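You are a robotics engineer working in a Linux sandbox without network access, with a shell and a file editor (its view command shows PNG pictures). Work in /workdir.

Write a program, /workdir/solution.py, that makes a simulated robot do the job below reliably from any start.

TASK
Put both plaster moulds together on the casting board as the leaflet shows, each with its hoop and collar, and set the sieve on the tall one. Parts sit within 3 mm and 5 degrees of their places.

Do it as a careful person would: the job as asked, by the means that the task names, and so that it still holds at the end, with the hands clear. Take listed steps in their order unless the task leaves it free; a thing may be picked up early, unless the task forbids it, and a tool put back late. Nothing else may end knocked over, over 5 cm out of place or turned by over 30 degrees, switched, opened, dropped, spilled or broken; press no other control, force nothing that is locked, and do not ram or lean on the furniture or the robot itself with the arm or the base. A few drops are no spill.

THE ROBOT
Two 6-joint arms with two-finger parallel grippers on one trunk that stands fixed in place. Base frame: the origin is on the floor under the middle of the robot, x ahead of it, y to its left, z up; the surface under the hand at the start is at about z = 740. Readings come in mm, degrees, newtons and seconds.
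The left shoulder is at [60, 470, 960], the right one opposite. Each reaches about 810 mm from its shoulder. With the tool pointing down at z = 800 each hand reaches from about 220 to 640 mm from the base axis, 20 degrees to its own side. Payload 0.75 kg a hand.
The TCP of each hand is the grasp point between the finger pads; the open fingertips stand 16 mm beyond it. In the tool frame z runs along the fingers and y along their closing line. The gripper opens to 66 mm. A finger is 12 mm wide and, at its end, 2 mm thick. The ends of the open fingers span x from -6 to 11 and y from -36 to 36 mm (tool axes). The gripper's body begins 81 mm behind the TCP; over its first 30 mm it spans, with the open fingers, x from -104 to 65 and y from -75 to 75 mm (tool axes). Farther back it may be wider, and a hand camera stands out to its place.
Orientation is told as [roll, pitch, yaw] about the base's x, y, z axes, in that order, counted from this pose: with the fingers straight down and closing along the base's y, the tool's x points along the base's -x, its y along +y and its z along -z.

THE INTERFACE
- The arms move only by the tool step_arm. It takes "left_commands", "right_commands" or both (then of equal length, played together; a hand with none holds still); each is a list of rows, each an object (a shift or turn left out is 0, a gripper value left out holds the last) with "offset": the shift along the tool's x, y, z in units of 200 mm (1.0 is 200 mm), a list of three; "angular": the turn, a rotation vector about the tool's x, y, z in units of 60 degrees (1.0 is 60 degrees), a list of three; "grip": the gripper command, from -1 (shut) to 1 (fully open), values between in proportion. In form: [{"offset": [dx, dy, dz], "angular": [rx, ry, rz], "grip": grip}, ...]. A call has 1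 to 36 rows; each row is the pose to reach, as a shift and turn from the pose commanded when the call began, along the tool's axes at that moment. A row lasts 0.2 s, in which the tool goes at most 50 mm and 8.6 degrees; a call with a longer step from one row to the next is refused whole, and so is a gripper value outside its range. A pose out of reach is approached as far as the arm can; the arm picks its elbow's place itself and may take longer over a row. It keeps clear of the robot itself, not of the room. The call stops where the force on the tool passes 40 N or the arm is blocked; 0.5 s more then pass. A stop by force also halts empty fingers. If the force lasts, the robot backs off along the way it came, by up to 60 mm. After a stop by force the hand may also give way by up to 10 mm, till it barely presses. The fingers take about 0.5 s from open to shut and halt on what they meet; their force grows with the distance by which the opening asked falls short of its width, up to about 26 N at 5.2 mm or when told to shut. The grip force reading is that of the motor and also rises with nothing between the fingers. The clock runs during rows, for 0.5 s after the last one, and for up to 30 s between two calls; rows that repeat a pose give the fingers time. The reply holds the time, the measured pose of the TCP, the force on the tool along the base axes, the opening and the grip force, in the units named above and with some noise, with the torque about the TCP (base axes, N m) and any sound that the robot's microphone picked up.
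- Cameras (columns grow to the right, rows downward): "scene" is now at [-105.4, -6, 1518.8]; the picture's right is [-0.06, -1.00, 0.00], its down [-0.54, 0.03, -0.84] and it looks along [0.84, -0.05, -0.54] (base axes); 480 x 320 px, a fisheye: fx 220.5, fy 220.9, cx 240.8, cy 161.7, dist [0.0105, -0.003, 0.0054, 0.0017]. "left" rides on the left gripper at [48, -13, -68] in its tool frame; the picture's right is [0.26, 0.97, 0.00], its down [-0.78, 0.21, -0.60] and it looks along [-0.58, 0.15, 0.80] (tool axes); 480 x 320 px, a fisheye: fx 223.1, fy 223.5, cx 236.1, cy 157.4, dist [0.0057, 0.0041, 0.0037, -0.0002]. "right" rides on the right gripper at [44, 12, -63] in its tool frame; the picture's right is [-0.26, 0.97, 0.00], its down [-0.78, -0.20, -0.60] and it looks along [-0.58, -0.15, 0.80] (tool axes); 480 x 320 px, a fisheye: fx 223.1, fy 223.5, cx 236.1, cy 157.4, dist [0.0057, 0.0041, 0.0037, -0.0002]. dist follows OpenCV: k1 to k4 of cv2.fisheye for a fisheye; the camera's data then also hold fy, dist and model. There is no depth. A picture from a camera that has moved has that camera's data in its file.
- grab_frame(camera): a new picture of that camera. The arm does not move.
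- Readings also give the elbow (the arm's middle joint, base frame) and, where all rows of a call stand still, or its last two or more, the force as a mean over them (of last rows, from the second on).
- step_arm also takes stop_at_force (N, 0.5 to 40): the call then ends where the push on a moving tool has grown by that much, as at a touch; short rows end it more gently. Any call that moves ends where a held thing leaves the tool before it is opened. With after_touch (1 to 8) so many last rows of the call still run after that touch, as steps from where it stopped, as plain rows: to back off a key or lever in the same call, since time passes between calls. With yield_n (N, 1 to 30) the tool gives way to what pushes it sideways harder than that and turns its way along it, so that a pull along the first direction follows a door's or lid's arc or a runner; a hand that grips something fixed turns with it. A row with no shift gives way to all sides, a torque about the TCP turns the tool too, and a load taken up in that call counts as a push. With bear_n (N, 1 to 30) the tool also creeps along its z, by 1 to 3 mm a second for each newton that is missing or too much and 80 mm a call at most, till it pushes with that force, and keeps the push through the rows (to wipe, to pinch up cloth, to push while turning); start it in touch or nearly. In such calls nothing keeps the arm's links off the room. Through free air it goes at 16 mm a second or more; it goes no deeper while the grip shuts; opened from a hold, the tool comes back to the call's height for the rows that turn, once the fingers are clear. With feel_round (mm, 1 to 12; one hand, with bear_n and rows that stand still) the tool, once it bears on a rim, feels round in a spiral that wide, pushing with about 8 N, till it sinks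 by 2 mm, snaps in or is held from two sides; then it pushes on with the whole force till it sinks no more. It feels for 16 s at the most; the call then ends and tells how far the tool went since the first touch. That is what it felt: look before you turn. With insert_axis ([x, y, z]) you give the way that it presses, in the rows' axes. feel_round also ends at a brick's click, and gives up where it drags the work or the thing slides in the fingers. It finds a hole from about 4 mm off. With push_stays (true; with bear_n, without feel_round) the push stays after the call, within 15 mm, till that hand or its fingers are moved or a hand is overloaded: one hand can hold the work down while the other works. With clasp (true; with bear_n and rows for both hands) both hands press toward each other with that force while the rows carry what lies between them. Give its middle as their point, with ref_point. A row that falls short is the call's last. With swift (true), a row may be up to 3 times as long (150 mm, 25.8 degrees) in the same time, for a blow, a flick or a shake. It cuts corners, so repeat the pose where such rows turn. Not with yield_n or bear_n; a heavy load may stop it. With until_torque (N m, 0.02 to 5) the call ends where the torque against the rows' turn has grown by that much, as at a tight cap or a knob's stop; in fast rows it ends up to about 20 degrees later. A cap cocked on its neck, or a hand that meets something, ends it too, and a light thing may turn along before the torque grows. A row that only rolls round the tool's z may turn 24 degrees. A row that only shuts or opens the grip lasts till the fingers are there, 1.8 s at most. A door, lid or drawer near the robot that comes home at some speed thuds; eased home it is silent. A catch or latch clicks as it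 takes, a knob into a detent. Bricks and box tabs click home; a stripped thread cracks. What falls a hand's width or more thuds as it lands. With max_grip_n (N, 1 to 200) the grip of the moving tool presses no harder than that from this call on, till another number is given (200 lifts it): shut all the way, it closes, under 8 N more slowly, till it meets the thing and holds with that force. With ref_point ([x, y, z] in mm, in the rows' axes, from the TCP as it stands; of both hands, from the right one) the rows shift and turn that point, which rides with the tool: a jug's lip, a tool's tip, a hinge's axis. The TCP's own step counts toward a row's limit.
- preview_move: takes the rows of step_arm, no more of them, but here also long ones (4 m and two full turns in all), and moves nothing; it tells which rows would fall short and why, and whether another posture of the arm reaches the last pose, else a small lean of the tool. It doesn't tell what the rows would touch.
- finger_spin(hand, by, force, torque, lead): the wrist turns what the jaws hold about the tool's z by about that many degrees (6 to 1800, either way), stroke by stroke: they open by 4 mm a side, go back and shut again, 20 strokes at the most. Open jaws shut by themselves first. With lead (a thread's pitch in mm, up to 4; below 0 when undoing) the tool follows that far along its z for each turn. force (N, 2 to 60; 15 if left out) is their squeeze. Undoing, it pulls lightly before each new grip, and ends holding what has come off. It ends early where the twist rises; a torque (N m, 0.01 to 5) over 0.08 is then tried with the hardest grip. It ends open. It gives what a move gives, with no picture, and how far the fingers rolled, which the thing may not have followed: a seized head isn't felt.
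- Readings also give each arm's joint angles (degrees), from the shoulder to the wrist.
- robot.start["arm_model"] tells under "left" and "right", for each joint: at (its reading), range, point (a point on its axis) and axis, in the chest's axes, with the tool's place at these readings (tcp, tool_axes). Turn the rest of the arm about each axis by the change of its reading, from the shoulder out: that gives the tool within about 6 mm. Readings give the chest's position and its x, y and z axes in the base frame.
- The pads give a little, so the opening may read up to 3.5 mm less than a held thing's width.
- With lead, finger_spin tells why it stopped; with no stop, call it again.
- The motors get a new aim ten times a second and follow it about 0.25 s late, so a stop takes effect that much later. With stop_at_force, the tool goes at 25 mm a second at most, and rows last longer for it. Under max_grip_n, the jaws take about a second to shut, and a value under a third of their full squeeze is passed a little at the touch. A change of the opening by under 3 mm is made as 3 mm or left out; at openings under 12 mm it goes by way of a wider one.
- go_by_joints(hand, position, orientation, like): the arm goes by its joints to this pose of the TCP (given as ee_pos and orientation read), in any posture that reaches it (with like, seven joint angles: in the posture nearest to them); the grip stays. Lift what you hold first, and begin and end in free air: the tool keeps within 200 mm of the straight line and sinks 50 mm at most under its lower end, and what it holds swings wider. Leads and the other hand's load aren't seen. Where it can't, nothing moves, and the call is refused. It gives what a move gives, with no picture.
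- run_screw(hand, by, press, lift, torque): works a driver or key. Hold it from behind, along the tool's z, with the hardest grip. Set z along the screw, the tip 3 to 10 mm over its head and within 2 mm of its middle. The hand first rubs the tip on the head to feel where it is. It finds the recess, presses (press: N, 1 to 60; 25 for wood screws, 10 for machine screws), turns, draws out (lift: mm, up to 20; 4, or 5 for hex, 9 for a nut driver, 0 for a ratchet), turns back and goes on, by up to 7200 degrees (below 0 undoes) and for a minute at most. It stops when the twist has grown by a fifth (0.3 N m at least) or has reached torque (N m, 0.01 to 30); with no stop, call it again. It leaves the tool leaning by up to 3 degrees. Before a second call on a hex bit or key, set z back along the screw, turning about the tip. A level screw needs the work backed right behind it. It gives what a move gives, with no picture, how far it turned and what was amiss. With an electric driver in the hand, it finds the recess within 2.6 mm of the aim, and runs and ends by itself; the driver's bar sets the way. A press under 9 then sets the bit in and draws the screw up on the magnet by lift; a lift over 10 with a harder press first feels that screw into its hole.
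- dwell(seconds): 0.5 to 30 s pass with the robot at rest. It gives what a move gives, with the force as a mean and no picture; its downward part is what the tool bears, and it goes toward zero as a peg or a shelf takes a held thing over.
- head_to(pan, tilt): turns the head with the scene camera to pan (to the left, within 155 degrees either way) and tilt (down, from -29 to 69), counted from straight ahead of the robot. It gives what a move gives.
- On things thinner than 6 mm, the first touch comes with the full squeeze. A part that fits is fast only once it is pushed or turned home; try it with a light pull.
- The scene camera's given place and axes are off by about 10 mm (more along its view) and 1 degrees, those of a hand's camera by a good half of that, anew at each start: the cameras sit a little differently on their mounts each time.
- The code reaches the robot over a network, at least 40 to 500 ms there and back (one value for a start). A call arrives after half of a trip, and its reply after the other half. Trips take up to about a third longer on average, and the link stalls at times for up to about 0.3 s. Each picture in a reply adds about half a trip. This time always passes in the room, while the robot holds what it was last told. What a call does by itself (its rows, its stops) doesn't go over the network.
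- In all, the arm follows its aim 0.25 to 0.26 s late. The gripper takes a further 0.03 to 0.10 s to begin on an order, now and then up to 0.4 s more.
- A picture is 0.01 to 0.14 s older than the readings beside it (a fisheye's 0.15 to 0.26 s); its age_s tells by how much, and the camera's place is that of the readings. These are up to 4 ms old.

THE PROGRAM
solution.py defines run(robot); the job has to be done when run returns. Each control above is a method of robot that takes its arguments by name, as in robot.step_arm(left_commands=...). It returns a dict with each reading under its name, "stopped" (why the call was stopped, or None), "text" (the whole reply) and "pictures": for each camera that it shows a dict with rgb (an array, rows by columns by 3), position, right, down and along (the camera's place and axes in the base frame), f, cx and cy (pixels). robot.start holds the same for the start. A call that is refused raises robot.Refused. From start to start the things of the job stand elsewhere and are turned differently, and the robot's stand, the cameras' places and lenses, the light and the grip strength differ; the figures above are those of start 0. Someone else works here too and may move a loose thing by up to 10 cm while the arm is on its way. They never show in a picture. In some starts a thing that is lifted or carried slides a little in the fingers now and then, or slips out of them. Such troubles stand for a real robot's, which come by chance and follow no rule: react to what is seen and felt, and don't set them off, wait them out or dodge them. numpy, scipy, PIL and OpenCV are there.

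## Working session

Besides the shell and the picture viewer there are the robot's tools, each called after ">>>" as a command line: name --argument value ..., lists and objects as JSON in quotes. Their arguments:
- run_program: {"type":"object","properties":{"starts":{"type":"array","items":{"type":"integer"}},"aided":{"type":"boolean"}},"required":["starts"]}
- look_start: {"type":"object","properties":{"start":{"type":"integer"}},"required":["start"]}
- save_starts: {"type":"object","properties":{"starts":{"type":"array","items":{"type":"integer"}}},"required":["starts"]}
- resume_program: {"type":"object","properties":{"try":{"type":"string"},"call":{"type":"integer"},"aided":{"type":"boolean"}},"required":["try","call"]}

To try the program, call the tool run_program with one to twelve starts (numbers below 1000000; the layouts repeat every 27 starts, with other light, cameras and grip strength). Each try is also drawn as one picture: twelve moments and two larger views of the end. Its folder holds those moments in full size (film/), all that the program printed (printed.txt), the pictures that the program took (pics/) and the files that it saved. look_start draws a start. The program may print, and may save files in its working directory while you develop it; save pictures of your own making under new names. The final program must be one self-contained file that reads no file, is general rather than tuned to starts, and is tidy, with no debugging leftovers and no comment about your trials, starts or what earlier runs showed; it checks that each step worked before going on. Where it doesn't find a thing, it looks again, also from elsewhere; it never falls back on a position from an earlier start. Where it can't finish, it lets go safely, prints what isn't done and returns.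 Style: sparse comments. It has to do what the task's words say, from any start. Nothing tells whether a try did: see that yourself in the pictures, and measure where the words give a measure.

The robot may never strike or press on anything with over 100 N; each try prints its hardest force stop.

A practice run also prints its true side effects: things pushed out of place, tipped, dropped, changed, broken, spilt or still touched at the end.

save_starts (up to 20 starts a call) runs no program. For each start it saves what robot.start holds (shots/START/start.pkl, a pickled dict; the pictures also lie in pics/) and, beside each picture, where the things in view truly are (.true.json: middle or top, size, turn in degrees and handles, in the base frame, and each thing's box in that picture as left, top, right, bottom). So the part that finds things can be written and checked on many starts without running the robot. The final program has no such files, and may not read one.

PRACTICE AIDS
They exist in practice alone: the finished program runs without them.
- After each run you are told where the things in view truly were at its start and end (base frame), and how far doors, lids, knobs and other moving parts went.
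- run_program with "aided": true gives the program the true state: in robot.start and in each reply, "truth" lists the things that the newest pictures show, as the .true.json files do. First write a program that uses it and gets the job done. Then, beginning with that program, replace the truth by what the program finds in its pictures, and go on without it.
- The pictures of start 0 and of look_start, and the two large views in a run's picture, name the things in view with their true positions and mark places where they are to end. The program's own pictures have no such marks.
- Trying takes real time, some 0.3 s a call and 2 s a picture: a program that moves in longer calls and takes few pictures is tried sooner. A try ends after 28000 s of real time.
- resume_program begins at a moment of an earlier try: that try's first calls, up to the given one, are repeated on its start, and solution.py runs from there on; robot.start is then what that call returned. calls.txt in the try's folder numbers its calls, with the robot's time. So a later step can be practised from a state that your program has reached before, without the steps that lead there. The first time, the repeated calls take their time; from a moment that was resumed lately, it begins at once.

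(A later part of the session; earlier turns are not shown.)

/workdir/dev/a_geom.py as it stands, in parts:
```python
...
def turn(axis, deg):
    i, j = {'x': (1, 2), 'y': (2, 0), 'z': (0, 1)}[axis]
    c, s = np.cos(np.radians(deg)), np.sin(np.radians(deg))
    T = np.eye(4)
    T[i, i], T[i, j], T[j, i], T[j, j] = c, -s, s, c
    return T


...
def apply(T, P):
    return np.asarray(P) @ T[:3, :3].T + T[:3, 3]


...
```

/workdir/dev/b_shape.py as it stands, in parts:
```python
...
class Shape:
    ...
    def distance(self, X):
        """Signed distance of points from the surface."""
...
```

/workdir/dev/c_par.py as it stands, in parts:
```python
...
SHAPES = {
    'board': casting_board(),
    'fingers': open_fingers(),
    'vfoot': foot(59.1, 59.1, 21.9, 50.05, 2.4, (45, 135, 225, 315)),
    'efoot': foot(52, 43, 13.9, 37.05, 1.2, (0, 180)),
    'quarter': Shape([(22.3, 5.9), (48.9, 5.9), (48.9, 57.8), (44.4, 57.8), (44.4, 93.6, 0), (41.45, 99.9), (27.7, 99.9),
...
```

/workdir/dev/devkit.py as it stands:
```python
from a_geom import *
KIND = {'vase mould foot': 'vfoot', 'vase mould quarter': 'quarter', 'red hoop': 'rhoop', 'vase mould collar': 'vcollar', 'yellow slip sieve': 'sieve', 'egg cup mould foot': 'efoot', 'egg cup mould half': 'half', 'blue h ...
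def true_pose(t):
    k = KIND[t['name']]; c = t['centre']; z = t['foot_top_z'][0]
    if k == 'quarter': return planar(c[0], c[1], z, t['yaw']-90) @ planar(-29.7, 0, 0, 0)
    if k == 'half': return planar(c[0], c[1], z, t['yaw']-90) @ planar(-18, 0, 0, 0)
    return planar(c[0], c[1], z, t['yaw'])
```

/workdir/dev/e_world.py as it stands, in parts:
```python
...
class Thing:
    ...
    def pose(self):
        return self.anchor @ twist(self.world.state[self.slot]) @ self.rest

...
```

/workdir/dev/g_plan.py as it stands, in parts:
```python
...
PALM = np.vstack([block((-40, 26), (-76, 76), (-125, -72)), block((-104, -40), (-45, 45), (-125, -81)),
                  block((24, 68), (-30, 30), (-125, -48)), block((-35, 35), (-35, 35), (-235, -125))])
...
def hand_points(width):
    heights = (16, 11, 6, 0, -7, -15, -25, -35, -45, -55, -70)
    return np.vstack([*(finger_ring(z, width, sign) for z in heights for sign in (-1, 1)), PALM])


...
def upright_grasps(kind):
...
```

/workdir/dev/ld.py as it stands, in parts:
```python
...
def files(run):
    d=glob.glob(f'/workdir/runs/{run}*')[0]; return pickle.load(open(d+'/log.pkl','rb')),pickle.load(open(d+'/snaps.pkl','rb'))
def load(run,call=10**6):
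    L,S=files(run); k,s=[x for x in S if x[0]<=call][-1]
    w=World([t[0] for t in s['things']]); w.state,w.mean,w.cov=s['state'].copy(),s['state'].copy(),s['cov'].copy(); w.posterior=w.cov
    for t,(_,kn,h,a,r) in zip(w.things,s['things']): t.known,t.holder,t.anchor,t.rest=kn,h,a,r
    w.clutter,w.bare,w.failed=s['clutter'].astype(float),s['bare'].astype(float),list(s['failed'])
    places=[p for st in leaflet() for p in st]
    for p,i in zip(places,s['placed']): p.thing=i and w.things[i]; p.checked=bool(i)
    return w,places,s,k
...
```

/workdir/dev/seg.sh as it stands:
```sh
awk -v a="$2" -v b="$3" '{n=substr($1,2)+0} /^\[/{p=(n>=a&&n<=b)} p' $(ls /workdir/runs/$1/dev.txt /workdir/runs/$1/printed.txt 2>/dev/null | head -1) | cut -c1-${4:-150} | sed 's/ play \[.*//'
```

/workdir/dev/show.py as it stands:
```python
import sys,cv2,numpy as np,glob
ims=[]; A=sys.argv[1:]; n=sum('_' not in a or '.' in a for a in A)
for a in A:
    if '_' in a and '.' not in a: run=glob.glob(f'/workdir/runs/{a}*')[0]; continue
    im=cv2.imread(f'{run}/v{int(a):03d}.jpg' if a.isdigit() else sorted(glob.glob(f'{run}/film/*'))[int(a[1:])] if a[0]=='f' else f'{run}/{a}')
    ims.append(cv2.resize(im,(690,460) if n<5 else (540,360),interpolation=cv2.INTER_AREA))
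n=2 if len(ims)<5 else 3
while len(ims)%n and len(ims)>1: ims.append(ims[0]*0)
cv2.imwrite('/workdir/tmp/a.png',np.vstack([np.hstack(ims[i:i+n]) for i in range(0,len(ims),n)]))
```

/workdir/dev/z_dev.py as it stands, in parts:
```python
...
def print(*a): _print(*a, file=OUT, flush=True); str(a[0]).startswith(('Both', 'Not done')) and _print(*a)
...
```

View /workdir/tmp/a.png

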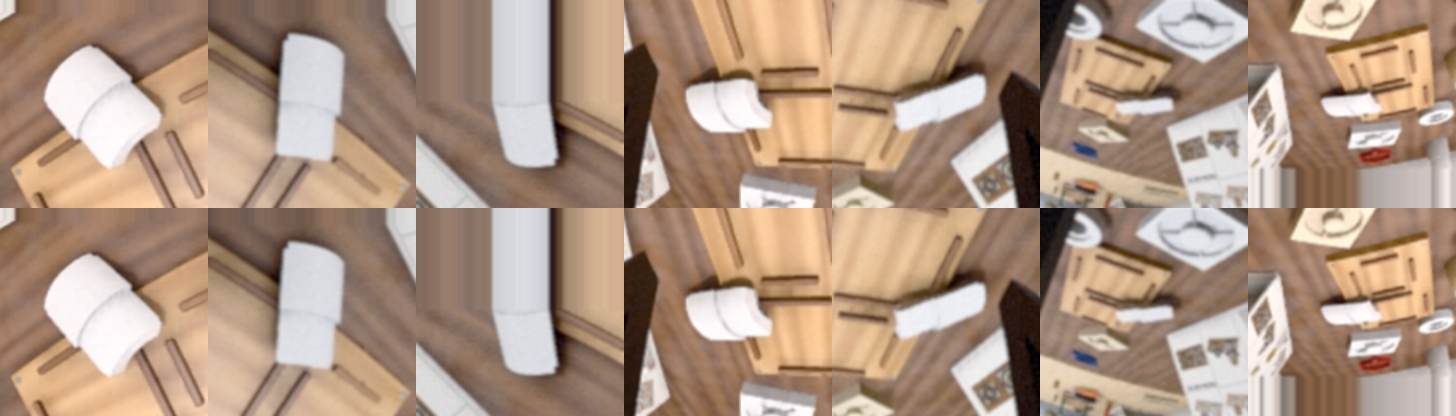

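```bash
cd /workdir/dev; bash seg.sh 025_start26 954 1100 150 | grep -v "moved.*\[ *-\?0\.[0-9 ] *-\?0\.[0-9 ] *-\?0\." | head -40; echo; bash seg.sh 025_start39 431 480 150 | head -50
```

```text
[954 1877s] look153 bo:0.91 vf:0.76 ef:0.83 ha:0.73 ha:0.63 qu:0.71 bh:0.72 rh:0.71 ec:0.76 vc:0.80
[954 1877s]   PUT vcollar ok error [-0.   0.2 -0.9 -0.3 -0.1 -0. ] est [527.9  19.2 880.1] truth ([526.0, 19.0, 880.0], -142.0, 0)
[954 1877s] PICK sieve right at [ 567.2 -517.8  757. ] lean 40 w 58.5 cost 3.9 to [528.   19.3 890. ] real 1755
[959 1893s] look154 si:0.84
[964 1901s] look155 si:0.83
[964 1901s]   settle [-0.1  1.3  0.3 -0.  -0.   0. ] -> [-0.1  1.3  0.3 -0.  -0.   0. ] 0
[965 1904s]   settle [ 0.1  0.8 -0.9 -0.3 -0.1  0.1] -> [ 0.1  0.8 -0.9 -0.3 -0.1  0.1] 0
[969 1910s] look156 si*:0.72
[969 1910s]   width 56.4 inhand-nominal [ 1.3  0.5 -0.7  0.1  0.1 -0.7]
[973 1921s] look157 si*:0.46 vc:0.64
[977 1928s] look158 si*:0.58 vc:0.60
[979 1931s]   settle [ 0.1  0.6  0.7  0.1 -0.3  0.1] -> [ 0.1  0.6  0.7  0.1 -0.3  0.1] 0
[981 1933s] look159 si*:0.60 bo:0.83 qu:0.59 rh:0.64 vc:0.58
[986 1938s]   settle [ 0.5  0.8  1.8  0.1 -0.5  0.2] -> [-0.1 -0.7  2.4  0.2 -0.  -0.3] 5
[990 1942s] look160 si*:0.60 qu:0.61 rh:0.49 vc:0.18
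[990 1942s]   SEAT True [-2.6 -2.4  1.2  0.1  0.3 -0.2] J [ 50.   57.6  41.7 -19.   44.7  29.3]
[998 1957s] look161 qu:0.58 rh:0.53 ec:0.71 vc:0.58 si:0.84
[998 1957s]      moved sieve [ 0.6  0.  -1.3 -0.1 -0.  -0. ]
[998 1957s]   PUT sieve doubt error [ 1.8 -3.  -3.  -0.1 -0.   0. ] est [531.2  21.3 903.9] truth ([528.0, 21.0, 906.0], 97.0, 0)
[1003 1973s] look162 bo:0.88 ef:0.81 ha:0.74 ha:0.62 qu:0.57 bh:0.71 rh:0.70 ec:0.73 vc:0.49 si:0.86
[1003 1973s]      moved sieve [-0.7  0.9  1.2  0.1  0.1 -0. ]
[1007 1981s] look163 bo:0.86 qu:0.61 qu:0.63 rh:0.75 ec:0.61 vc:0.59 si:0.88
[1007 1981s] INSPECT [('sieve', 0.6)]
[1012 1997s] look164 bo:0.89 vf:0.74 ef:0.68 ha:0.54 ha:0.48 qu:0.60 qu:0.37 qu:0.64 bh:0.73 rh:0.63 ec:0.64 vc:0.63 si:0.76
[1016 2007s] look165 bo:0.77 vf:0.77 ef:0.66 ha:0.52 qu:0.62 qu:0.59 bh:0.67 rh:0.66 ec:0.68 vc:0.68
[1016 2007s] INSPECT [('bhoop', 0.34), ('ecollar', 0.29)]
[1021 2023s] look166 bo:0.87 vf:0.72 ef:0.83 ha:0.70 ha:0.59 qu:0.65 qu:0.70 bh:0.74 rh:0.68 ec:0.73 vc:0.69 si:0.82
[1021 2023s]      moved bhoop [ 1.1  0.1 -0.6  0.3 -0.2  0.2]
[1025 2031s] look167 bo:0.88 qu:0.65 qu:0.69 qu:0.56 rh:0.75 vc:0.68 si:0.87
[1025 2031s] INSPECT [('rhoop', 0.13), ('sieve', 0.44)]
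Both moulds are together, with the sieve on the tall one.
[1026 2039s] end real 1870

[431 894s] look72 bo:0.89 vf:0.81 ef:0.84 ha:0.78 ha:0.76 qu:0.69 qu:0.74 qu:0.65 qu:0.64
[431 894s]   PUT quarter ok error [0. 0. 0. 0. 0. 0.] est [479.3 199.  824.9] truth ([473.0, 201.0, 822.0], -180.0, 0)
[431 894s] PICK bhoop right at [ 574.2 -235.   747.6] lean 20 w 11.4 cost 4.2 to [480.2  18.1 802. ] real 929
[437 913s] look73 ef:0.90 ha:0.75 ha:0.82 bh:0.87 si:0.95
[442 923s] look74 bo:0.76 bh:0.81
[442 923s]   settle [-0.1  0.2 -0.  -0.1 -0.1  0.3] -> [-0.1  0.2 -0.  -0.1 -0.1  0.3] 0
[443 925s]   settle [-0.4 -0.7 -1.8 -0.1 -0.1 -0.1] -> [-0.4 -0.7 -1.8 -0.1 -0.1 -0.1] 0
[447 932s] look75 bh*:0.91 bo:0.78
[447 932s]      moved bhoop [-0.8 -0.4  0.1  0.6  0.3 -0.3]
[447 932s]   width 11.1 inhand-nominal [-2.3  0.2  0.6  0.3 -0.3  0.4]
[452 950s] look76 bh*:0.88 bo:0.93 ef:0.85 ha:0.78 ha:0.72 ec:0.84
[452 950s]      moved bhoop [-0.   0.  -0.1 -0.   0.1  0. ]
[456 958s] look77 bh*:0.88 bo:0.94 ef:0.77 ha:0.76 ha:0.80 ec:0.83
[456 958s]      moved bhoop [ 0.   0.  -0.1  0.1  0.   0. ]
[458 962s]   settle [-0.6 -0.5 -0.8  0.   0.2 -0.2] -> [-0.6 -0.5 -0.8  0.   0.2 -0.2] 0
[460 963s] look78 bh*:0.88 bo:0.96 ef:0.78 ha:0.75 ha:0.80 ec:0.84
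[460 963s]      moved bhoop [ 0.   0.  -0.   0.1  0.1  0. ]
[460 963s]   settle [ 0.  -0.7 -0.4  0.1  0.1 -0.4] -> [ 0.  -0.7 -0.4  0.1  0.1 -0.4] 0
[464 968s] look79 bh*:0.83 bo:0.97 ef:0.74 ha:0.64 ha:0.66 ec:0.84
[464 968s]      moved bhoop [-0.   0.3  0.1  0.2 -0.   0.2]
[468 974s] look80 bh*:0.94 bo:0.95 ef:0.71 ha:0.69 ha:0.72 ec:0.80
[468 974s]      moved bhoop [ -3.4   0.4  15.8   0.1 -17.5   0.4]
[468 974s]   SEAT False [  0.2   1.4 -17.1 -17.8   0.3  -1.8] J [ 40.9  61.7  46.5  19.6  58.4 120.1]
[471 980s] look81 bh*:0.86 bo:0.92 ef:0.73 ha:0.76 ha:0.72 ec:0.86
[471 980s]      moved bhoop [ 0.1 -0.1  0.1  0.3  0.1 -0.1]
[476 988s]   settle [-0.8  1.   0.5 -0.2  0.1  0.1] -> [-0.6  0.6 -0.   0.2  0.1  0.2] 3
solution.py:328: RuntimeWarning: invalid value encountered in cast
  cv2.fillConvexPoly(clear, cv2.convexHull(np.vstack(pair).astype(np.int32)), 0)
solution.py:319: RuntimeWarning: invalid value encountered in cast
  return np.clip(uv[..., 1] + .5, 0, self.size[1] - 1).astype(int), np.clip(uv[..., 0] + .5, 0, self.size[0] - 1).astype(int)
[478 989s] ion.py", line 377, in __init__
    self.points, uv, self.normals, spacing, self.index = view.outline(shape, T, others, masked)
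                                                         ~~~~~~~~~~~~^^^^^^^^^^^^^^^^^^^^^^^^^^
  File "solution.py", line 348, in outline
    index = index[self.clear[self.pixels(self.project(apply(T, P[index])))]]
                  ~~~~~~~~~~^^^^^^^^^^^^^^^^^^^^^^^^^^^^^^^^^^^^^^^^^^^^^^^
IndexError: index -9223372036854775808 is out of bounds for axis 0 with size 320

[478 989s] end real 1019
```

```bash
cd /workdir/dev; python3 show.py 025_start39 78 79 80 81; python3 - <<'EOF'
from ld import *
L,S=files('025_start39')
for k in range(460,478):
    n,kw,r=L['log'][k]; print(k,n,r.get('right_ee_pos'),r.get('right_joint angles'),r.get('right_wrist_force'),r.get('right_grip_width'),[ (t['centre'],t['tilt']) for t in r.get('truth') or [] if t['name']=='blue hoop'])
EOF
```

```text
460 go_by_joints [477.7, -32.6, 862.2] [40.8, 47.9, 0.0, 55.5, 18.9, 63.4, 122.8] [2.6, 2.1, 1.9] 11.1 [([477.0, 21.0, 846.0], 1)]
461 go_by_joints [478.9, -32.7, 850.2] [40.8, 48.7, 0.0, 56.3, 18.9, 61.7, 121.6] [0.7, 0.2, 5.7] 11.1 [([477.0, 21.0, 834.0], 1)]
462 dwell [478.4, -32.5, 849.8] [40.9, 48.7, 0.0, 56.4, 19.0, 61.5, 121.6] [-0.6, -0.3, 5.1] 11.1 [([477.0, 21.0, 834.0], 1)]
463 grab_frame None None None None [([477.0, 21.0, 834.0], 1)]
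464 go_by_joints [479.0, -32.5, 830.1] [40.9, 50.2, 0.0, 57.5, 19.3, 59.1, 120.6] [0.9, 0.9, 2.0] 11.3 [([477.0, 18.0, 830.0], 18)]
465 step_arm [479.0, -32.2, 826.4] [40.9, 50.4, 0.0, 57.8, 19.6, 58.4, 120.1] [-3.8, -5.7, 6.2] 11.1 [([477.0, 18.0, 826.0], 18)]
466 dwell [479.1, -32.2, 826.3] [40.9, 50.4, 0.0, 57.8, 19.6, 58.4, 120.1] [-4.2, -5.7, 6.4] 11.1 [([477.0, 18.0, 826.0], 18)]
467 grab_frame None None None None [([477.0, 18.0, 826.0], 18)]
468 step_arm [478.0, -32.4, 865.1] [40.9, 47.4, 0.0, 55.9, 18.6, 63.1, 121.5] [2.6, 2.0, -4.9] 11.1 [([475.0, 18.0, 865.0], 18)]
469 dwell [478.1, -32.3, 866.5] [40.9, 47.3, 0.0, 55.9, 18.6, 63.1, 121.5] [2.3, 2.7, -4.7] 11.1 [([476.0, 18.0, 866.0], 18)]
470 grab_frame None None None None [([476.0, 18.0, 866.0], 18)]
471 go_by_joints [478.1, -32.1, 867.8] [41.0, 47.2, 0.0, 55.7, 18.5, 63.2, 121.5] [-4.7, -4.3, 0.3] 11.1 [([476.0, 19.0, 868.0], 19)]
472 go_by_joints [477.0, -28.6, 860.1] [45.6, 65.0, 0.0, 19.9, 3.1, 91.8, 134.1] [-9.5, -10.5, -0.5] 11.1 [([477.0, 21.0, 846.0], 1)]
473 go_by_joints [475.0, -26.7, 860.5] [45.7, 66.7, 0.0, 16.5, 3.5, 93.9, 134.4] [-6.6, -7.6, 0.1] 11.1 [([475.0, 23.0, 846.0], 1)]
474 go_by_joints [474.9, -28.1, 845.0] [45.7, 67.1, 0.0, 18.5, 3.3, 92.2, 134.4] [6.3, 7.2, -1.0] 11.1 [([475.0, 21.0, 830.0], 0)]
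475 go_by_joints [476.7, -28.1, 860.9] [45.7, 66.9, 0.0, 16.0, 2.9, 94.1, 134.4] [0.8, 1.0, -5.3] 11.1 [([477.0, 21.0, 846.0], 1)]
476 dwell [477.0, -27.9, 864.6] [45.7, 66.3, 0.0, 16.4, 2.9, 93.9, 134.4] [7.8, 8.0, -2.1] 11.1 [([477.0, 22.0, 850.0], 1)]
477 grab_frame None None None None [([477.0, 22.0, 850.0], 1)]
```

View /workdir/tmp/a.png

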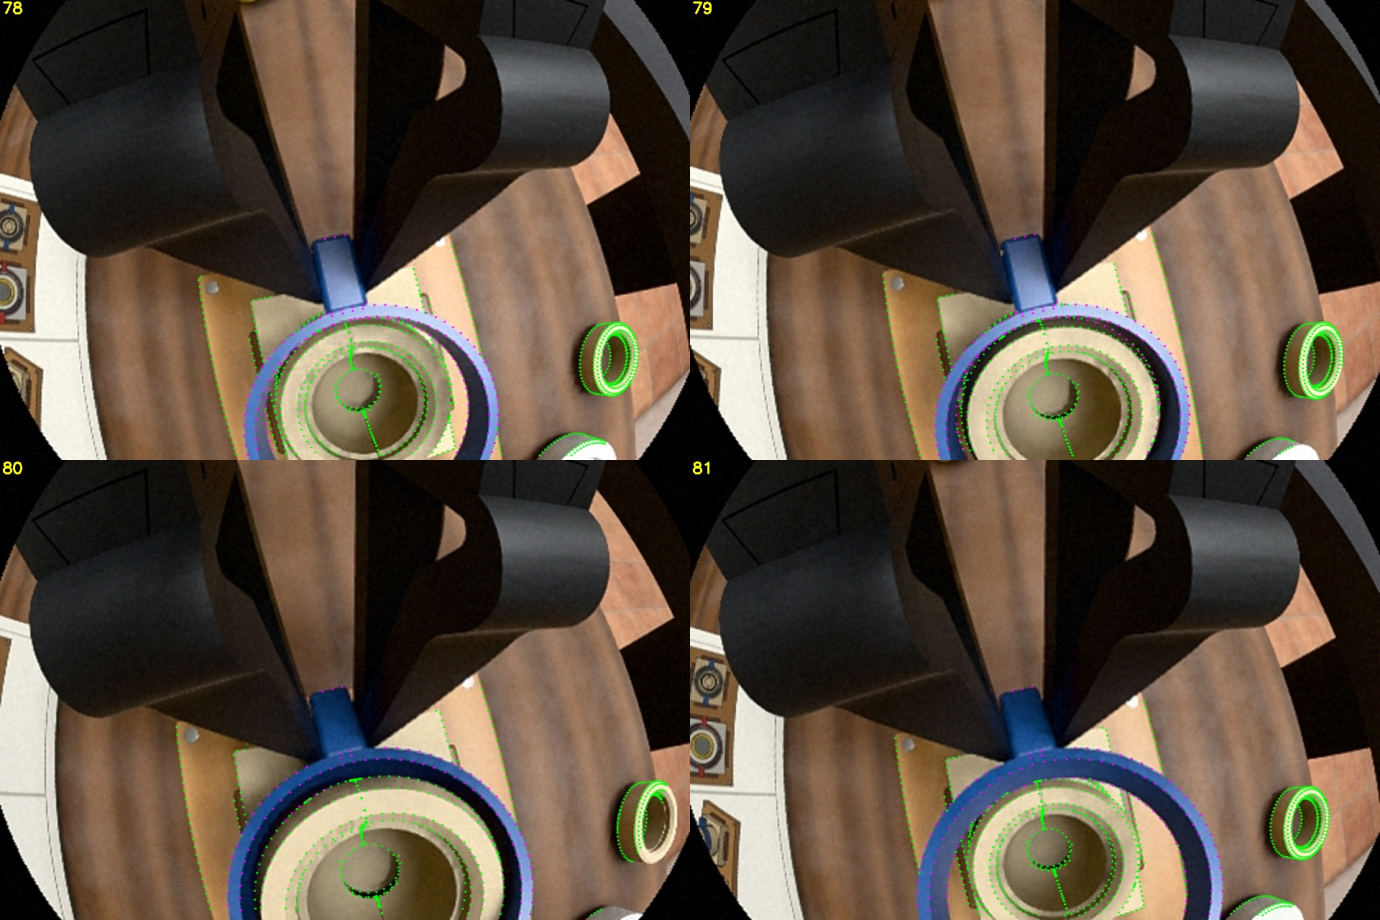

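```bash
cd /workdir/dev; cat /workdir/tmp/replay.txt | tail -5; bash seg.sh 025_start28 782 792 330 | grep -v moved | tail -8; python3 - <<'EOF'
from ld import *
L=pickle.load(open('/workdir/runs/025_start28/log.pkl','rb'))
for k in list(range(784,791))+list(range(886,892)):
    n,kw,r=L['log'][k]; print(k,n,r.get('right_ee_pos'),r.get('right_joint angles'),len(kw.get('right_commands',[])),r.get('right_grip_width'))
EOF
bash seg.sh 025_start26 450 510 130 | grep -v "moved.*\[ *-\?0\.[0-9 ] *-\?0\.[0-9 ] *-\?0\." | head -50
```

```text
025_start28 44 1078 1078

real	10m4.536s
user	16m12.840s
sys	0m11.321s
[782 1468s] look117 bo:0.72 vf:0.85 bh:0.74 ec:0.67
[782 1468s]   PUT bhoop table error [ 0.9  0.3 -0.8 -1.  -0.5 -0.8] est [ 367.1 -115.8  746.8] truth ([362.0, -116.0, 748.0], -29.0, 0)
[782 1468s] PICK bhoop right at [ 367.1 -115.8  746.8] lean 25 w 11.4 cost 4.3 to [528.9 -30.2 802. ] real 1439
[786 1475s] look118 bo:0.75 vf:0.86 ef:0.85 qu:0.74 bh:0.85 ec:0.68
[788 1479s] TEXT step_arm None ["right hand out of reach, approached as far as the arm can: row 8 (row 8: the arm would meet the robot's body; short by 3.0 mm and 0.0 degrees)", "right joints allow a turn about the tool's z of: [240.0, -110.0]"]
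the right arm was stopped (short of its aim)
[790 1482s] PICK bhoop right at [ 367.2 -115.8  747. ] lean 25 w 11.4 cost 3.7 to [528.9 -30.2 802. ] real 1448
784 dwell [284.1, -61.8, 865.3] [73.7, 32.0, 0.0, 87.1, -32.5, 69.8, -68.1] 0 66.0
785 grab_frame None None 0 None
786 step_arm [284.3, -61.8, 865.4] [73.8, 32.0, 0.0, 87.2, -32.7, 69.8, -68.1] 2 26.8
787 step_arm [284.7, -57.3, 807.2] [73.9, 38.4, 0.0, 88.4, -34.8, 63.0, -64.0] 11 26.8
788 go_by_joints [284.6, -56.2, 810.2] [74.0, 38.0, 0.0, 88.4, -34.9, 62.9, -63.9] 0 26.8
789 step_arm [276.6, -52.4, 827.5] [75.1, 36.6, 0.0, 87.2, -33.8, 66.0, -64.8] 7 26.8
790 step_arm [428.9, -159.0, 840.2] [36.4, 43.2, 0.0, 67.5, 9.1, 83.5, 39.3] 34 26.8
886 grab_frame None None 0 None
887 step_arm [301.6, 32.3, 865.8] [74.7, 36.6, 0.0, 80.3, -39.6, 52.2, -106.6] 2 66.0
888 step_arm [307.1, 28.5, 815.2] [73.8, 41.2, 0.0, 82.5, -42.8, 46.4, -102.0] 11 66.0
889 go_by_joints [306.8, 28.7, 816.9] [73.9, 41.0, 0.0, 82.6, -43.0, 46.4, -101.9] 0 66.0
890 step_arm [294.3, 25.8, 838.7] [75.2, 37.5, 0.0, 84.4, -42.3, 48.2, -101.7] 8 66.0
891 step_arm [332.6, -18.5, 823.5] [59.8, 37.2, 0.0, 81.2, -3.1, 51.6, 15.9] 34 66.0
[451 935s] look65 qu*:0.70 bo:0.84 vf:0.68 ha:0.70 ha:0.75 qu:0.82 qu:0.33
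[455 943s] look66 qu*:0.76 bo:0.90 vf:0.67 ha:0.83 ha:0.83 qu:0.17
[462 950s]   settle [ 0.7 -1.   2.6 -0.  -0.2 -0.3] -> [ 0.8  0.1  2.  -0.  -0.5  0.2] 5
[464 952s] look67 qu*:0.75 bo:0.85 vf:0.63 ef:0.69 ha:0.80 qu:0.34
[464 952s]   settle [ 0.2  0.2  2.6  0.2 -0.3  0.3] -> [ 0.2  0.2  2.6  0.2 -0.3  0.3] 0
[469 958s] look68 qu*:0.75 bo:0.84 vf:0.51 ef:0.69 ha:0.71 qu:0.38
[469 958s]   SEAT False [ -1.6   3.8 -11.3   0.9  -0.3  -0.3] J [-42.4  60.9  38.3 -16.   59.5  32.8]
[472 963s] look69 qu*:0.76 bo:0.83 vf:0.55 ef:0.71 ha:0.72 qu:0.54
[474 966s]   settle [ 0.7 -0.5  2.3 -0.1 -0.2  0. ] -> [ 0.7 -0.5  2.3 -0.1 -0.2  0. ] 0
[476 968s] look70 qu*:0.77 bo:0.88 vf:0.62 ef:0.72 ha:0.78 qu:0.61
[476 968s]   settle [ 0.6 -0.6  1.6  0.  -0.   0.2] -> [ 0.6 -0.6  1.6  0.  -0.   0.2] 0
[481 974s] look71 qu*:0.76 bo:0.84 vf:0.55 ef:0.68 ha:0.81 qu:0.65
[481 974s]   SEAT False [ -1.3   4.7 -10.3   0.8   0.7   0. ] J [-42.5  59.7  41.2 -16.6  56.5  33.9]
[484 979s] look72 qu*:0.76 bo:0.84 vf:0.58 ef:0.68 ha:0.69 qu:0.67
[486 982s]   settle [-0.5  0.5  1.5  0.  -0.   0. ] -> [-0.5  0.5  1.5  0.  -0.   0. ] 0
[488 984s] look73 qu*:0.77 bo:0.86 vf:0.60 ef:0.69 ha:0.80 qu:0.69
[488 984s]   settle [-0.6  0.4  1.3  0.1  0.   0.1] -> [-0.6  0.4  1.3  0.1  0.   0.1] 0
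[493 990s] look74 qu*:0.75 bo:0.83 vf:0.60 ef:0.71 ha:0.74 qu:0.66
[493 990s]   SEAT False [ -1.8   3.2 -11.1   0.4   0.3  -0.6] J [-42.2  59.6  41.4 -17.2  56.2  33.5]
[496 994s] look75 qu*:0.77 bo:0.83 vf:0.59 ef:0.72 ha:0.81 qu:0.71
[498 997s]   settle [ 0.4 -0.2  1.7 -0.2  0.1  0.1] -> [ 0.4 -0.2  1.7 -0.2  0.1  0.1] 0
[500 999s] look76 qu*:0.77 bo:0.84 vf:0.61 ef:0.67 ha:0.78 qu:0.71
[500 999s]   settle [ 0.2 -0.7  0.9 -0.2  0.2  0.2] -> [ 0.2 -0.7  0.9 -0.2  0.2  0.2] 0
[505 1006s] look77 qu*:0.76 bo:0.82 vf:0.60 ef:0.72 ha:0.81 qu:0.69
[505 1006s]   SEAT False [ -2.    3.2 -10.7   0.2   0.3  -0.4] J [-42.   59.2  42.6 -18.6  54.9  34.8]
the quarter does not go in
[508 1010s] look78 qu*:0.78 bo:0.82 vf:0.56 ef:0.66 qu:0.74
```

```bash
cd /workdir/dev; python3 show.py 025_start26 67 68 73 74; python3 - <<'EOF'
from ld import *
L=pickle.load(open('/workdir/runs/025_start26/log.pkl','rb'))
for k in list(range(462,472))+list(range(487,494))+list(range(575,582)):
    n,kw,r=L['log'][k]
    if n not in('grab_frame',): print(k,n,r.get('left_ee_pos'),r.get('left_joint angles'),r.get('left_wrist_force'),[ (t['centre'],t['yaw'],t['tilt']) for t in r.get('truth') or [] if t['name'] in('vase mould quarter',) and t['centre'][2]>800])
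print([t for t in r['truth'] if 'foot' in t['name']])
EOF
bash seg.sh 025_start26 542 582 130 | grep "PICK\|SEAT\|PUT\|settle"
```

```text
462 dwell [496.3, 8.8, 880.8] [42.5, 49.9, 0.0, 48.7, 14.9, 61.6, -32.2] [-2.6, 3.0, 0.9] [([493.0, 20.0, 834.0], -90.0, 0), ([556.0, 21.0, 822.0], 90.0, 0), ([525.0, -11.0, 822.0], 0.0, 0)]
464 go_by_joints [496.5, 8.4, 880.5] [42.5, 49.9, 0.0, 48.7, 14.9, 61.4, -32.3] [6.4, -6.1, 4.4] [([494.0, 20.0, 834.0], -90.0, 0), ([556.0, 21.0, 822.0], 90.0, 0), ([525.0, -11.0, 822.0], 0.0, 0)]
465 go_by_joints [497.4, 7.6, 880.5] [42.5, 49.8, 0.0, 49.0, 15.3, 60.7, -32.6] [3.4, -2.8, 14.3] [([495.0, 18.0, 834.0], -90.0, 1), ([556.0, 21.0, 822.0], 91.0, 0), ([525.0, -11.0, 822.0], 0.0, 1)]
466 step_arm [498.3, 5.9, 880.8] [42.4, 49.8, 0.0, 49.4, 16.0, 59.7, -32.8] [2.1, -0.9, 19.3] [([495.0, 17.0, 834.0], -90.0, 1), ([557.0, 21.0, 822.0], 91.0, 0), ([526.0, -13.0, 822.0], 0.0, 1)]
467 dwell [498.4, 5.9, 880.8] [42.4, 49.7, 0.0, 49.6, 16.0, 59.5, -32.8] [1.3, -0.6, 18.1] [([495.0, 17.0, 834.0], -90.0, 1), ([557.0, 21.0, 822.0], 91.0, 0), ([526.0, -13.0, 822.0], 0.0, 1)]
469 step_arm [498.2, 5.9, 884.3] [42.4, 49.6, 0.0, 49.1, 15.7, 60.3, -32.2] [-0.7, 0.2, -6.8] [([495.0, 17.0, 837.0], -90.0, 1), ([557.0, 21.0, 822.0], 91.0, 0), ([526.0, -12.0, 822.0], 0.0, 0)]
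470 dwell [498.0, 5.7, 885.6] [42.4, 49.5, 0.0, 49.0, 15.7, 60.4, -32.2] [0.2, 0.1, -6.1] [([495.0, 16.0, 838.0], -90.0, 1), ([557.0, 21.0, 822.0], 91.0, 0), ([526.0, -12.0, 822.0], 0.0, 0)]
488 go_by_joints [497.5, 7.8, 880.1] [42.2, 48.7, 0.0, 51.8, 16.7, 58.0, -33.8] [4.8, -4.4, 4.1] [([495.0, 19.0, 833.0], -90.0, 0), ([557.0, 21.0, 822.0], 91.0, 0), ([527.0, -12.0, 822.0], 1.0, 0)]
489 go_by_joints [498.3, 6.5, 879.9] [42.3, 48.7, 0.0, 51.9, 16.6, 57.3, -33.6] [-1.6, 3.1, 13.5] [([496.0, 17.0, 833.0], -90.0, 1), ([557.0, 21.0, 822.0], 91.0, 0), ([527.0, -12.0, 822.0], 1.0, 1)]
490 step_arm [498.7, 5.7, 880.3] [42.2, 48.4, 0.0, 52.6, 17.2, 56.3, -33.5] [-0.2, 3.2, 19.4] [([496.0, 17.0, 833.0], -89.0, 0), ([557.0, 21.0, 822.0], 91.0, 0), ([528.0, -13.0, 822.0], 1.0, 1)]
491 dwell [498.6, 5.4, 880.4] [42.2, 48.4, 0.0, 52.7, 17.2, 56.2, -33.5] [-0.3, 3.5, 17.7] [([496.0, 16.0, 834.0], -89.0, 0), ([557.0, 21.0, 822.0], 91.0, 0), ([527.0, -13.0, 822.0], 1.0, 2)]
493 step_arm [498.2, 5.6, 885.5] [42.3, 48.0, 0.0, 52.3, 17.0, 57.0, -33.2] [-1.6, 2.2, -6.7] [([496.0, 17.0, 839.0], -89.0, 0), ([557.0, 21.0, 822.0], 91.0, 0), ([527.0, -11.0, 822.0], 0.0, 0)]
575 step_arm [496.5, 27.0, 872.0] [36.9, 52.1, 0.0, 48.3, 30.1, 67.4, -68.8] [-0.1, 0.6, 0.7] [([495.0, 19.0, 822.0], -90.0, 0), ([557.0, 21.0, 822.0], 91.0, 0), ([527.0, -12.0, 822.0], 1.0, 0)]
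576 step_arm [499.2, 40.7, 900.4] [35.6, 48.5, 0.0, 49.9, 30.0, 69.4, -69.1] [16.0, -11.4, -1.2] [([495.0, 19.0, 822.0], -90.0, 0), ([557.0, 21.0, 822.0], 91.0, 0), ([527.0, -12.0, 822.0], 1.0, 0)]
577 step_arm [504.9, 83.0, 967.4] [31.6, 41.6, 0.0, 49.8, 29.5, 77.8, -69.4] [2.4, -2.3, -4.2] [([495.0, 19.0, 822.0], -90.0, 0), ([557.0, 21.0, 822.0], 91.0, 0), ([527.0, -12.0, 822.0], 1.0, 0)]
578 step_arm [504.9, 83.6, 969.2] [31.6, 41.5, 0.0, 49.4, 29.4, 78.3, -69.4] [-2.4, -0.1, -5.2] [([495.0, 19.0, 822.0], -90.0, 0), ([557.0, 21.0, 822.0], 91.0, 0), ([527.0, -12.0, 822.0], 1.0, 0)]
579 dwell [505.0, 83.7, 970.3] [31.6, 41.5, 0.0, 49.4, 29.4, 78.3, -69.4] [0.8, -0.2, -4.6] [([495.0, 19.0, 822.0], -90.0, 0), ([557.0, 21.0, 822.0], 91.0, 0), ([527.0, -12.0, 822.0], 1.0, 0)]
581 step_arm [397.9, 141.6, 935.4] [44.9, 36.8, 0.0, 60.3, -1.7, 98.6, 107.4] [11.5, -10.9, 0.1] [([495.0, 19.0, 822.0], -90.0, 0), ([557.0, 21.0, 822.0], 91.0, 0), ([527.0, -12.0, 822.0], 1.0, 0)]
[{'name': 'vase mould foot', 'centre': [526.0, 19.0, 772.0], 'size': [118.0, 118.0, 32.0], 'yaw': 0.0, 'tilt': 0, 'foot_top_z': [756.0, 788.0]}, {'name': 'egg cup mould foot', 'centre': [526.0, -129.0, 772.0], 'size': [104.0, 86.0, 32.0], 'yaw': 90.0, 'tilt': 0, 'foot_top_z': [756.0, 788.0]}]
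[542 1068s] PICK quarter left at [450.6 191.5 793.3] lean 30 w 28.5 cost 3.6 to [527.4  19.5 772. ] real 1115
[550 1083s]   settle [-0.4  0.2 -1.   0.4  0.4 -0.1] -> [-0.4  0.2 -1.   0.4  0.4 -0.1] 0
[551 1086s]   settle [-0.1  0.1 -0.3 -0.   0.2 -0.1] -> [-0.1  0.1 -0.3 -0.   0.2 -0.1] 0
[567 1112s]   settle [ 1.3 -1.6  2.4 -0.4 -0.3 -0.2] -> [-0.3  0.   1.9  0.1 -0.2 -0. ] 3
[569 1114s]   settle [-0.2 -0.3  2.   0.  -0.1 -0.1] -> [-0.2 -0.3  2.   0.  -0.1 -0.1] 0
[574 1120s]   SEAT True [-1.4 -0.   0.3  0.  -0.  -0.2] J [-36.9  63.4  37.3 -30.1  67.   68.7]
[581 1132s]   PUT quarter ok error [ 0. -0.  0.  0.  0.  0.] est [496.5  19.2 824.9] truth ([495.0, 19.0, 822.0], -90.0, 0)
[581 1132s] PICK quarter left at [370.2 200.2 793.1] lean 25 w 28.0 cost 3.3 to [527.2  19.1 772. ] real 1173
```

View /workdir/tmp/a.png

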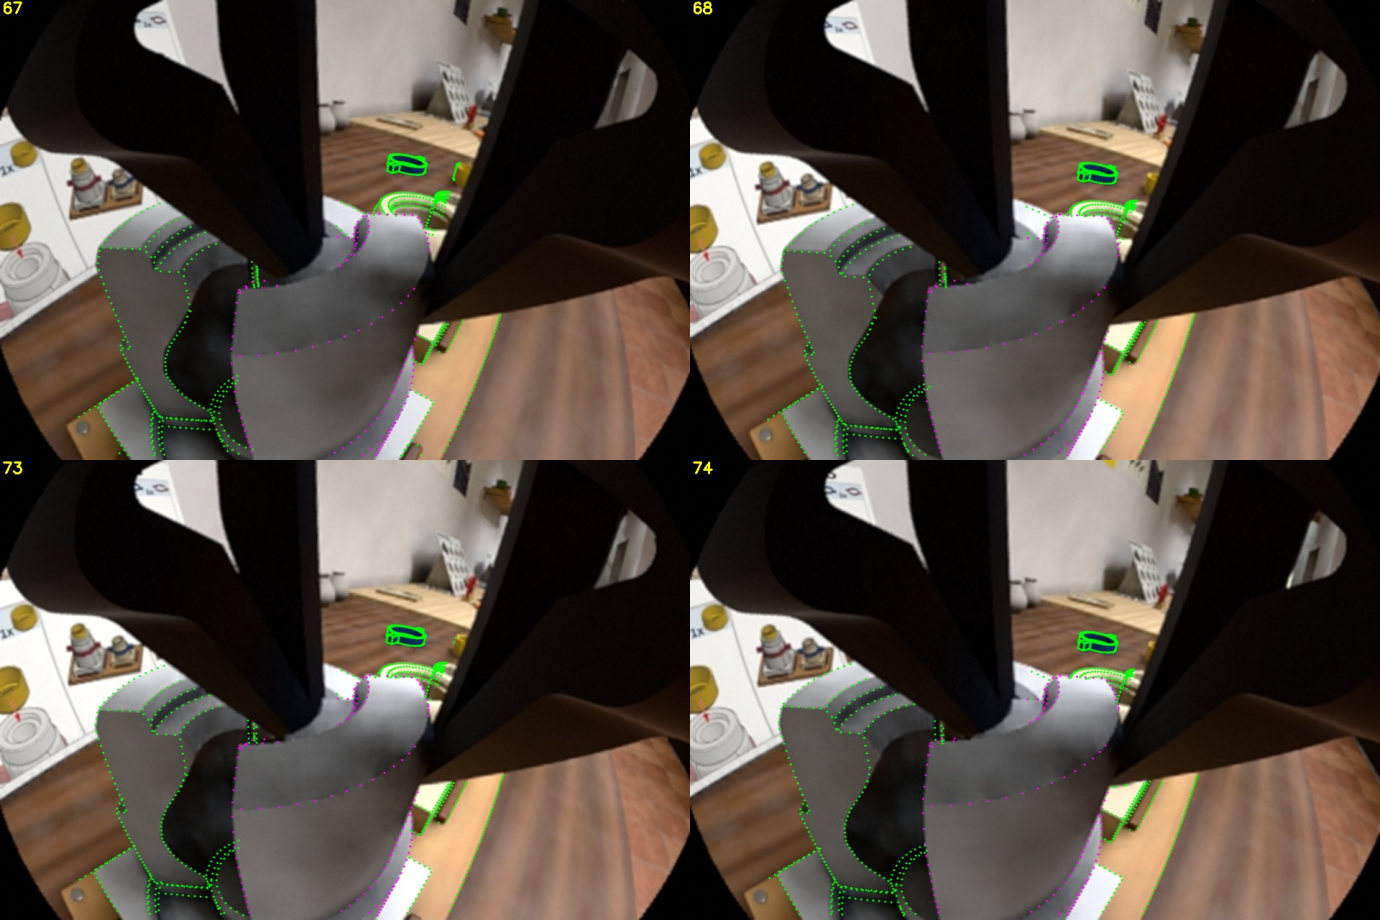

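```bash
cd /workdir/dev; export OMP_NUM_THREADS=1 OPENBLAS_NUM_THREADS=1; bash seg.sh 025_start26 433 448 130 | grep "PICK\|inhand\|moved q"; cat > t50.py <<'EOF'
from ld import *
sh=SHAPES['quarter']
rows=[]
for g in upright_grasps('quarter'):
    if g.cost==np.inf or g.width>50: continue
    X=apply(g.pose,hand_points(round(g.width))[:-len(PALM)])
    d=[sh.distance(apply(turn('z',-a),X)).min() for a in (90,-90)]
    tip=apply(g.pose,[1,0,16]); lean=np.degrees(np.arcsin(g.pose[2,0]))
    rows.append((round(lean),round(np.degrees(np.arctan2(tip[1],tip[0]))),round(g.width,1),round(float(g.cost),1),np.round(d,1),g.pose[1,0]>0))
for r in sorted(rows,key=lambda r:r[:2]):
    if r[0] in (-40,-25,-10,0) and r[-1]: print(*r[:-1])
EOF
python3 t50.py
```

```text
[433 891s]      moved quarter [-0.1 -0.  -0.8  0.1 -0.1  0.1]
[433 891s] PICK quarter left at [415.4 471.7 793.2] lean 25 w 27.2 cost 3.3 to [527.2  19.9 772. ] real 938
[448 927s]      moved quarter [ 0.3 -1.5  0.1 -0.1  1.   0.8]
[448 927s]   width 26.2 inhand-nominal [ 1.7 -0.4 -3.2 -1.3  0.  -0.3]
-40 -37 27.0 3.0 [ 4.4 -3. ]
-40 -30 27.7 2.5 [ 3.3 -2.2]
-40 -20 29.2 2.2 [1.6 0.6]
-40 -6 29.5 2.1 [-0.3  6.2]
-40 1 28.2 2.2 [-1.7  8.2]
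-40 8 27.5 2.3 [-2.  10.4]
-40 16 27.0 2.7 [-2.  12.9]
-25 -29 27.2 1.5 [ 7.1 -1. ]
-25 -22 28.0 1.1 [6.  0.5]
-25 -15 28.0 0.9 [4.6 2.3]
-25 -8 28.0 0.9 [3.1 4.3]
-25 -1 28.0 0.9 [1.8 6.3]
-25 10 27.2 1.1 [ 0.9 10.1]
-25 17 27.0 1.4 [-0.5 12. ]
-10 -23 27.0 0.8 [7.6 0.3]
-10 -16 27.0 0.5 [6.8 1.9]
-10 -9 27.0 0.3 [5.6 3.7]
-10 -2 27.0 0.2 [4.6 5.4]
-10 5 27.0 0.2 [3.5 7. ]
-10 12 27.0 0.4 [1.7 8.3]
-10 19 26.8 0.8 [ 0.2 10. ]
0 -21 26.7 0.6 [ 9.4 -0.5]
0 -14 27.2 0.3 [8.4 1. ]
0 -7 27.2 0.1 [7.4 2.8]
0 0 27.2 0.1 [5.9 4.6]
0 7 27.2 0.1 [4.1 5.8]
0 14 27.2 0.3 [2.2 6.9]
0 21 27.2 0.7 [0.5 7.7]
```

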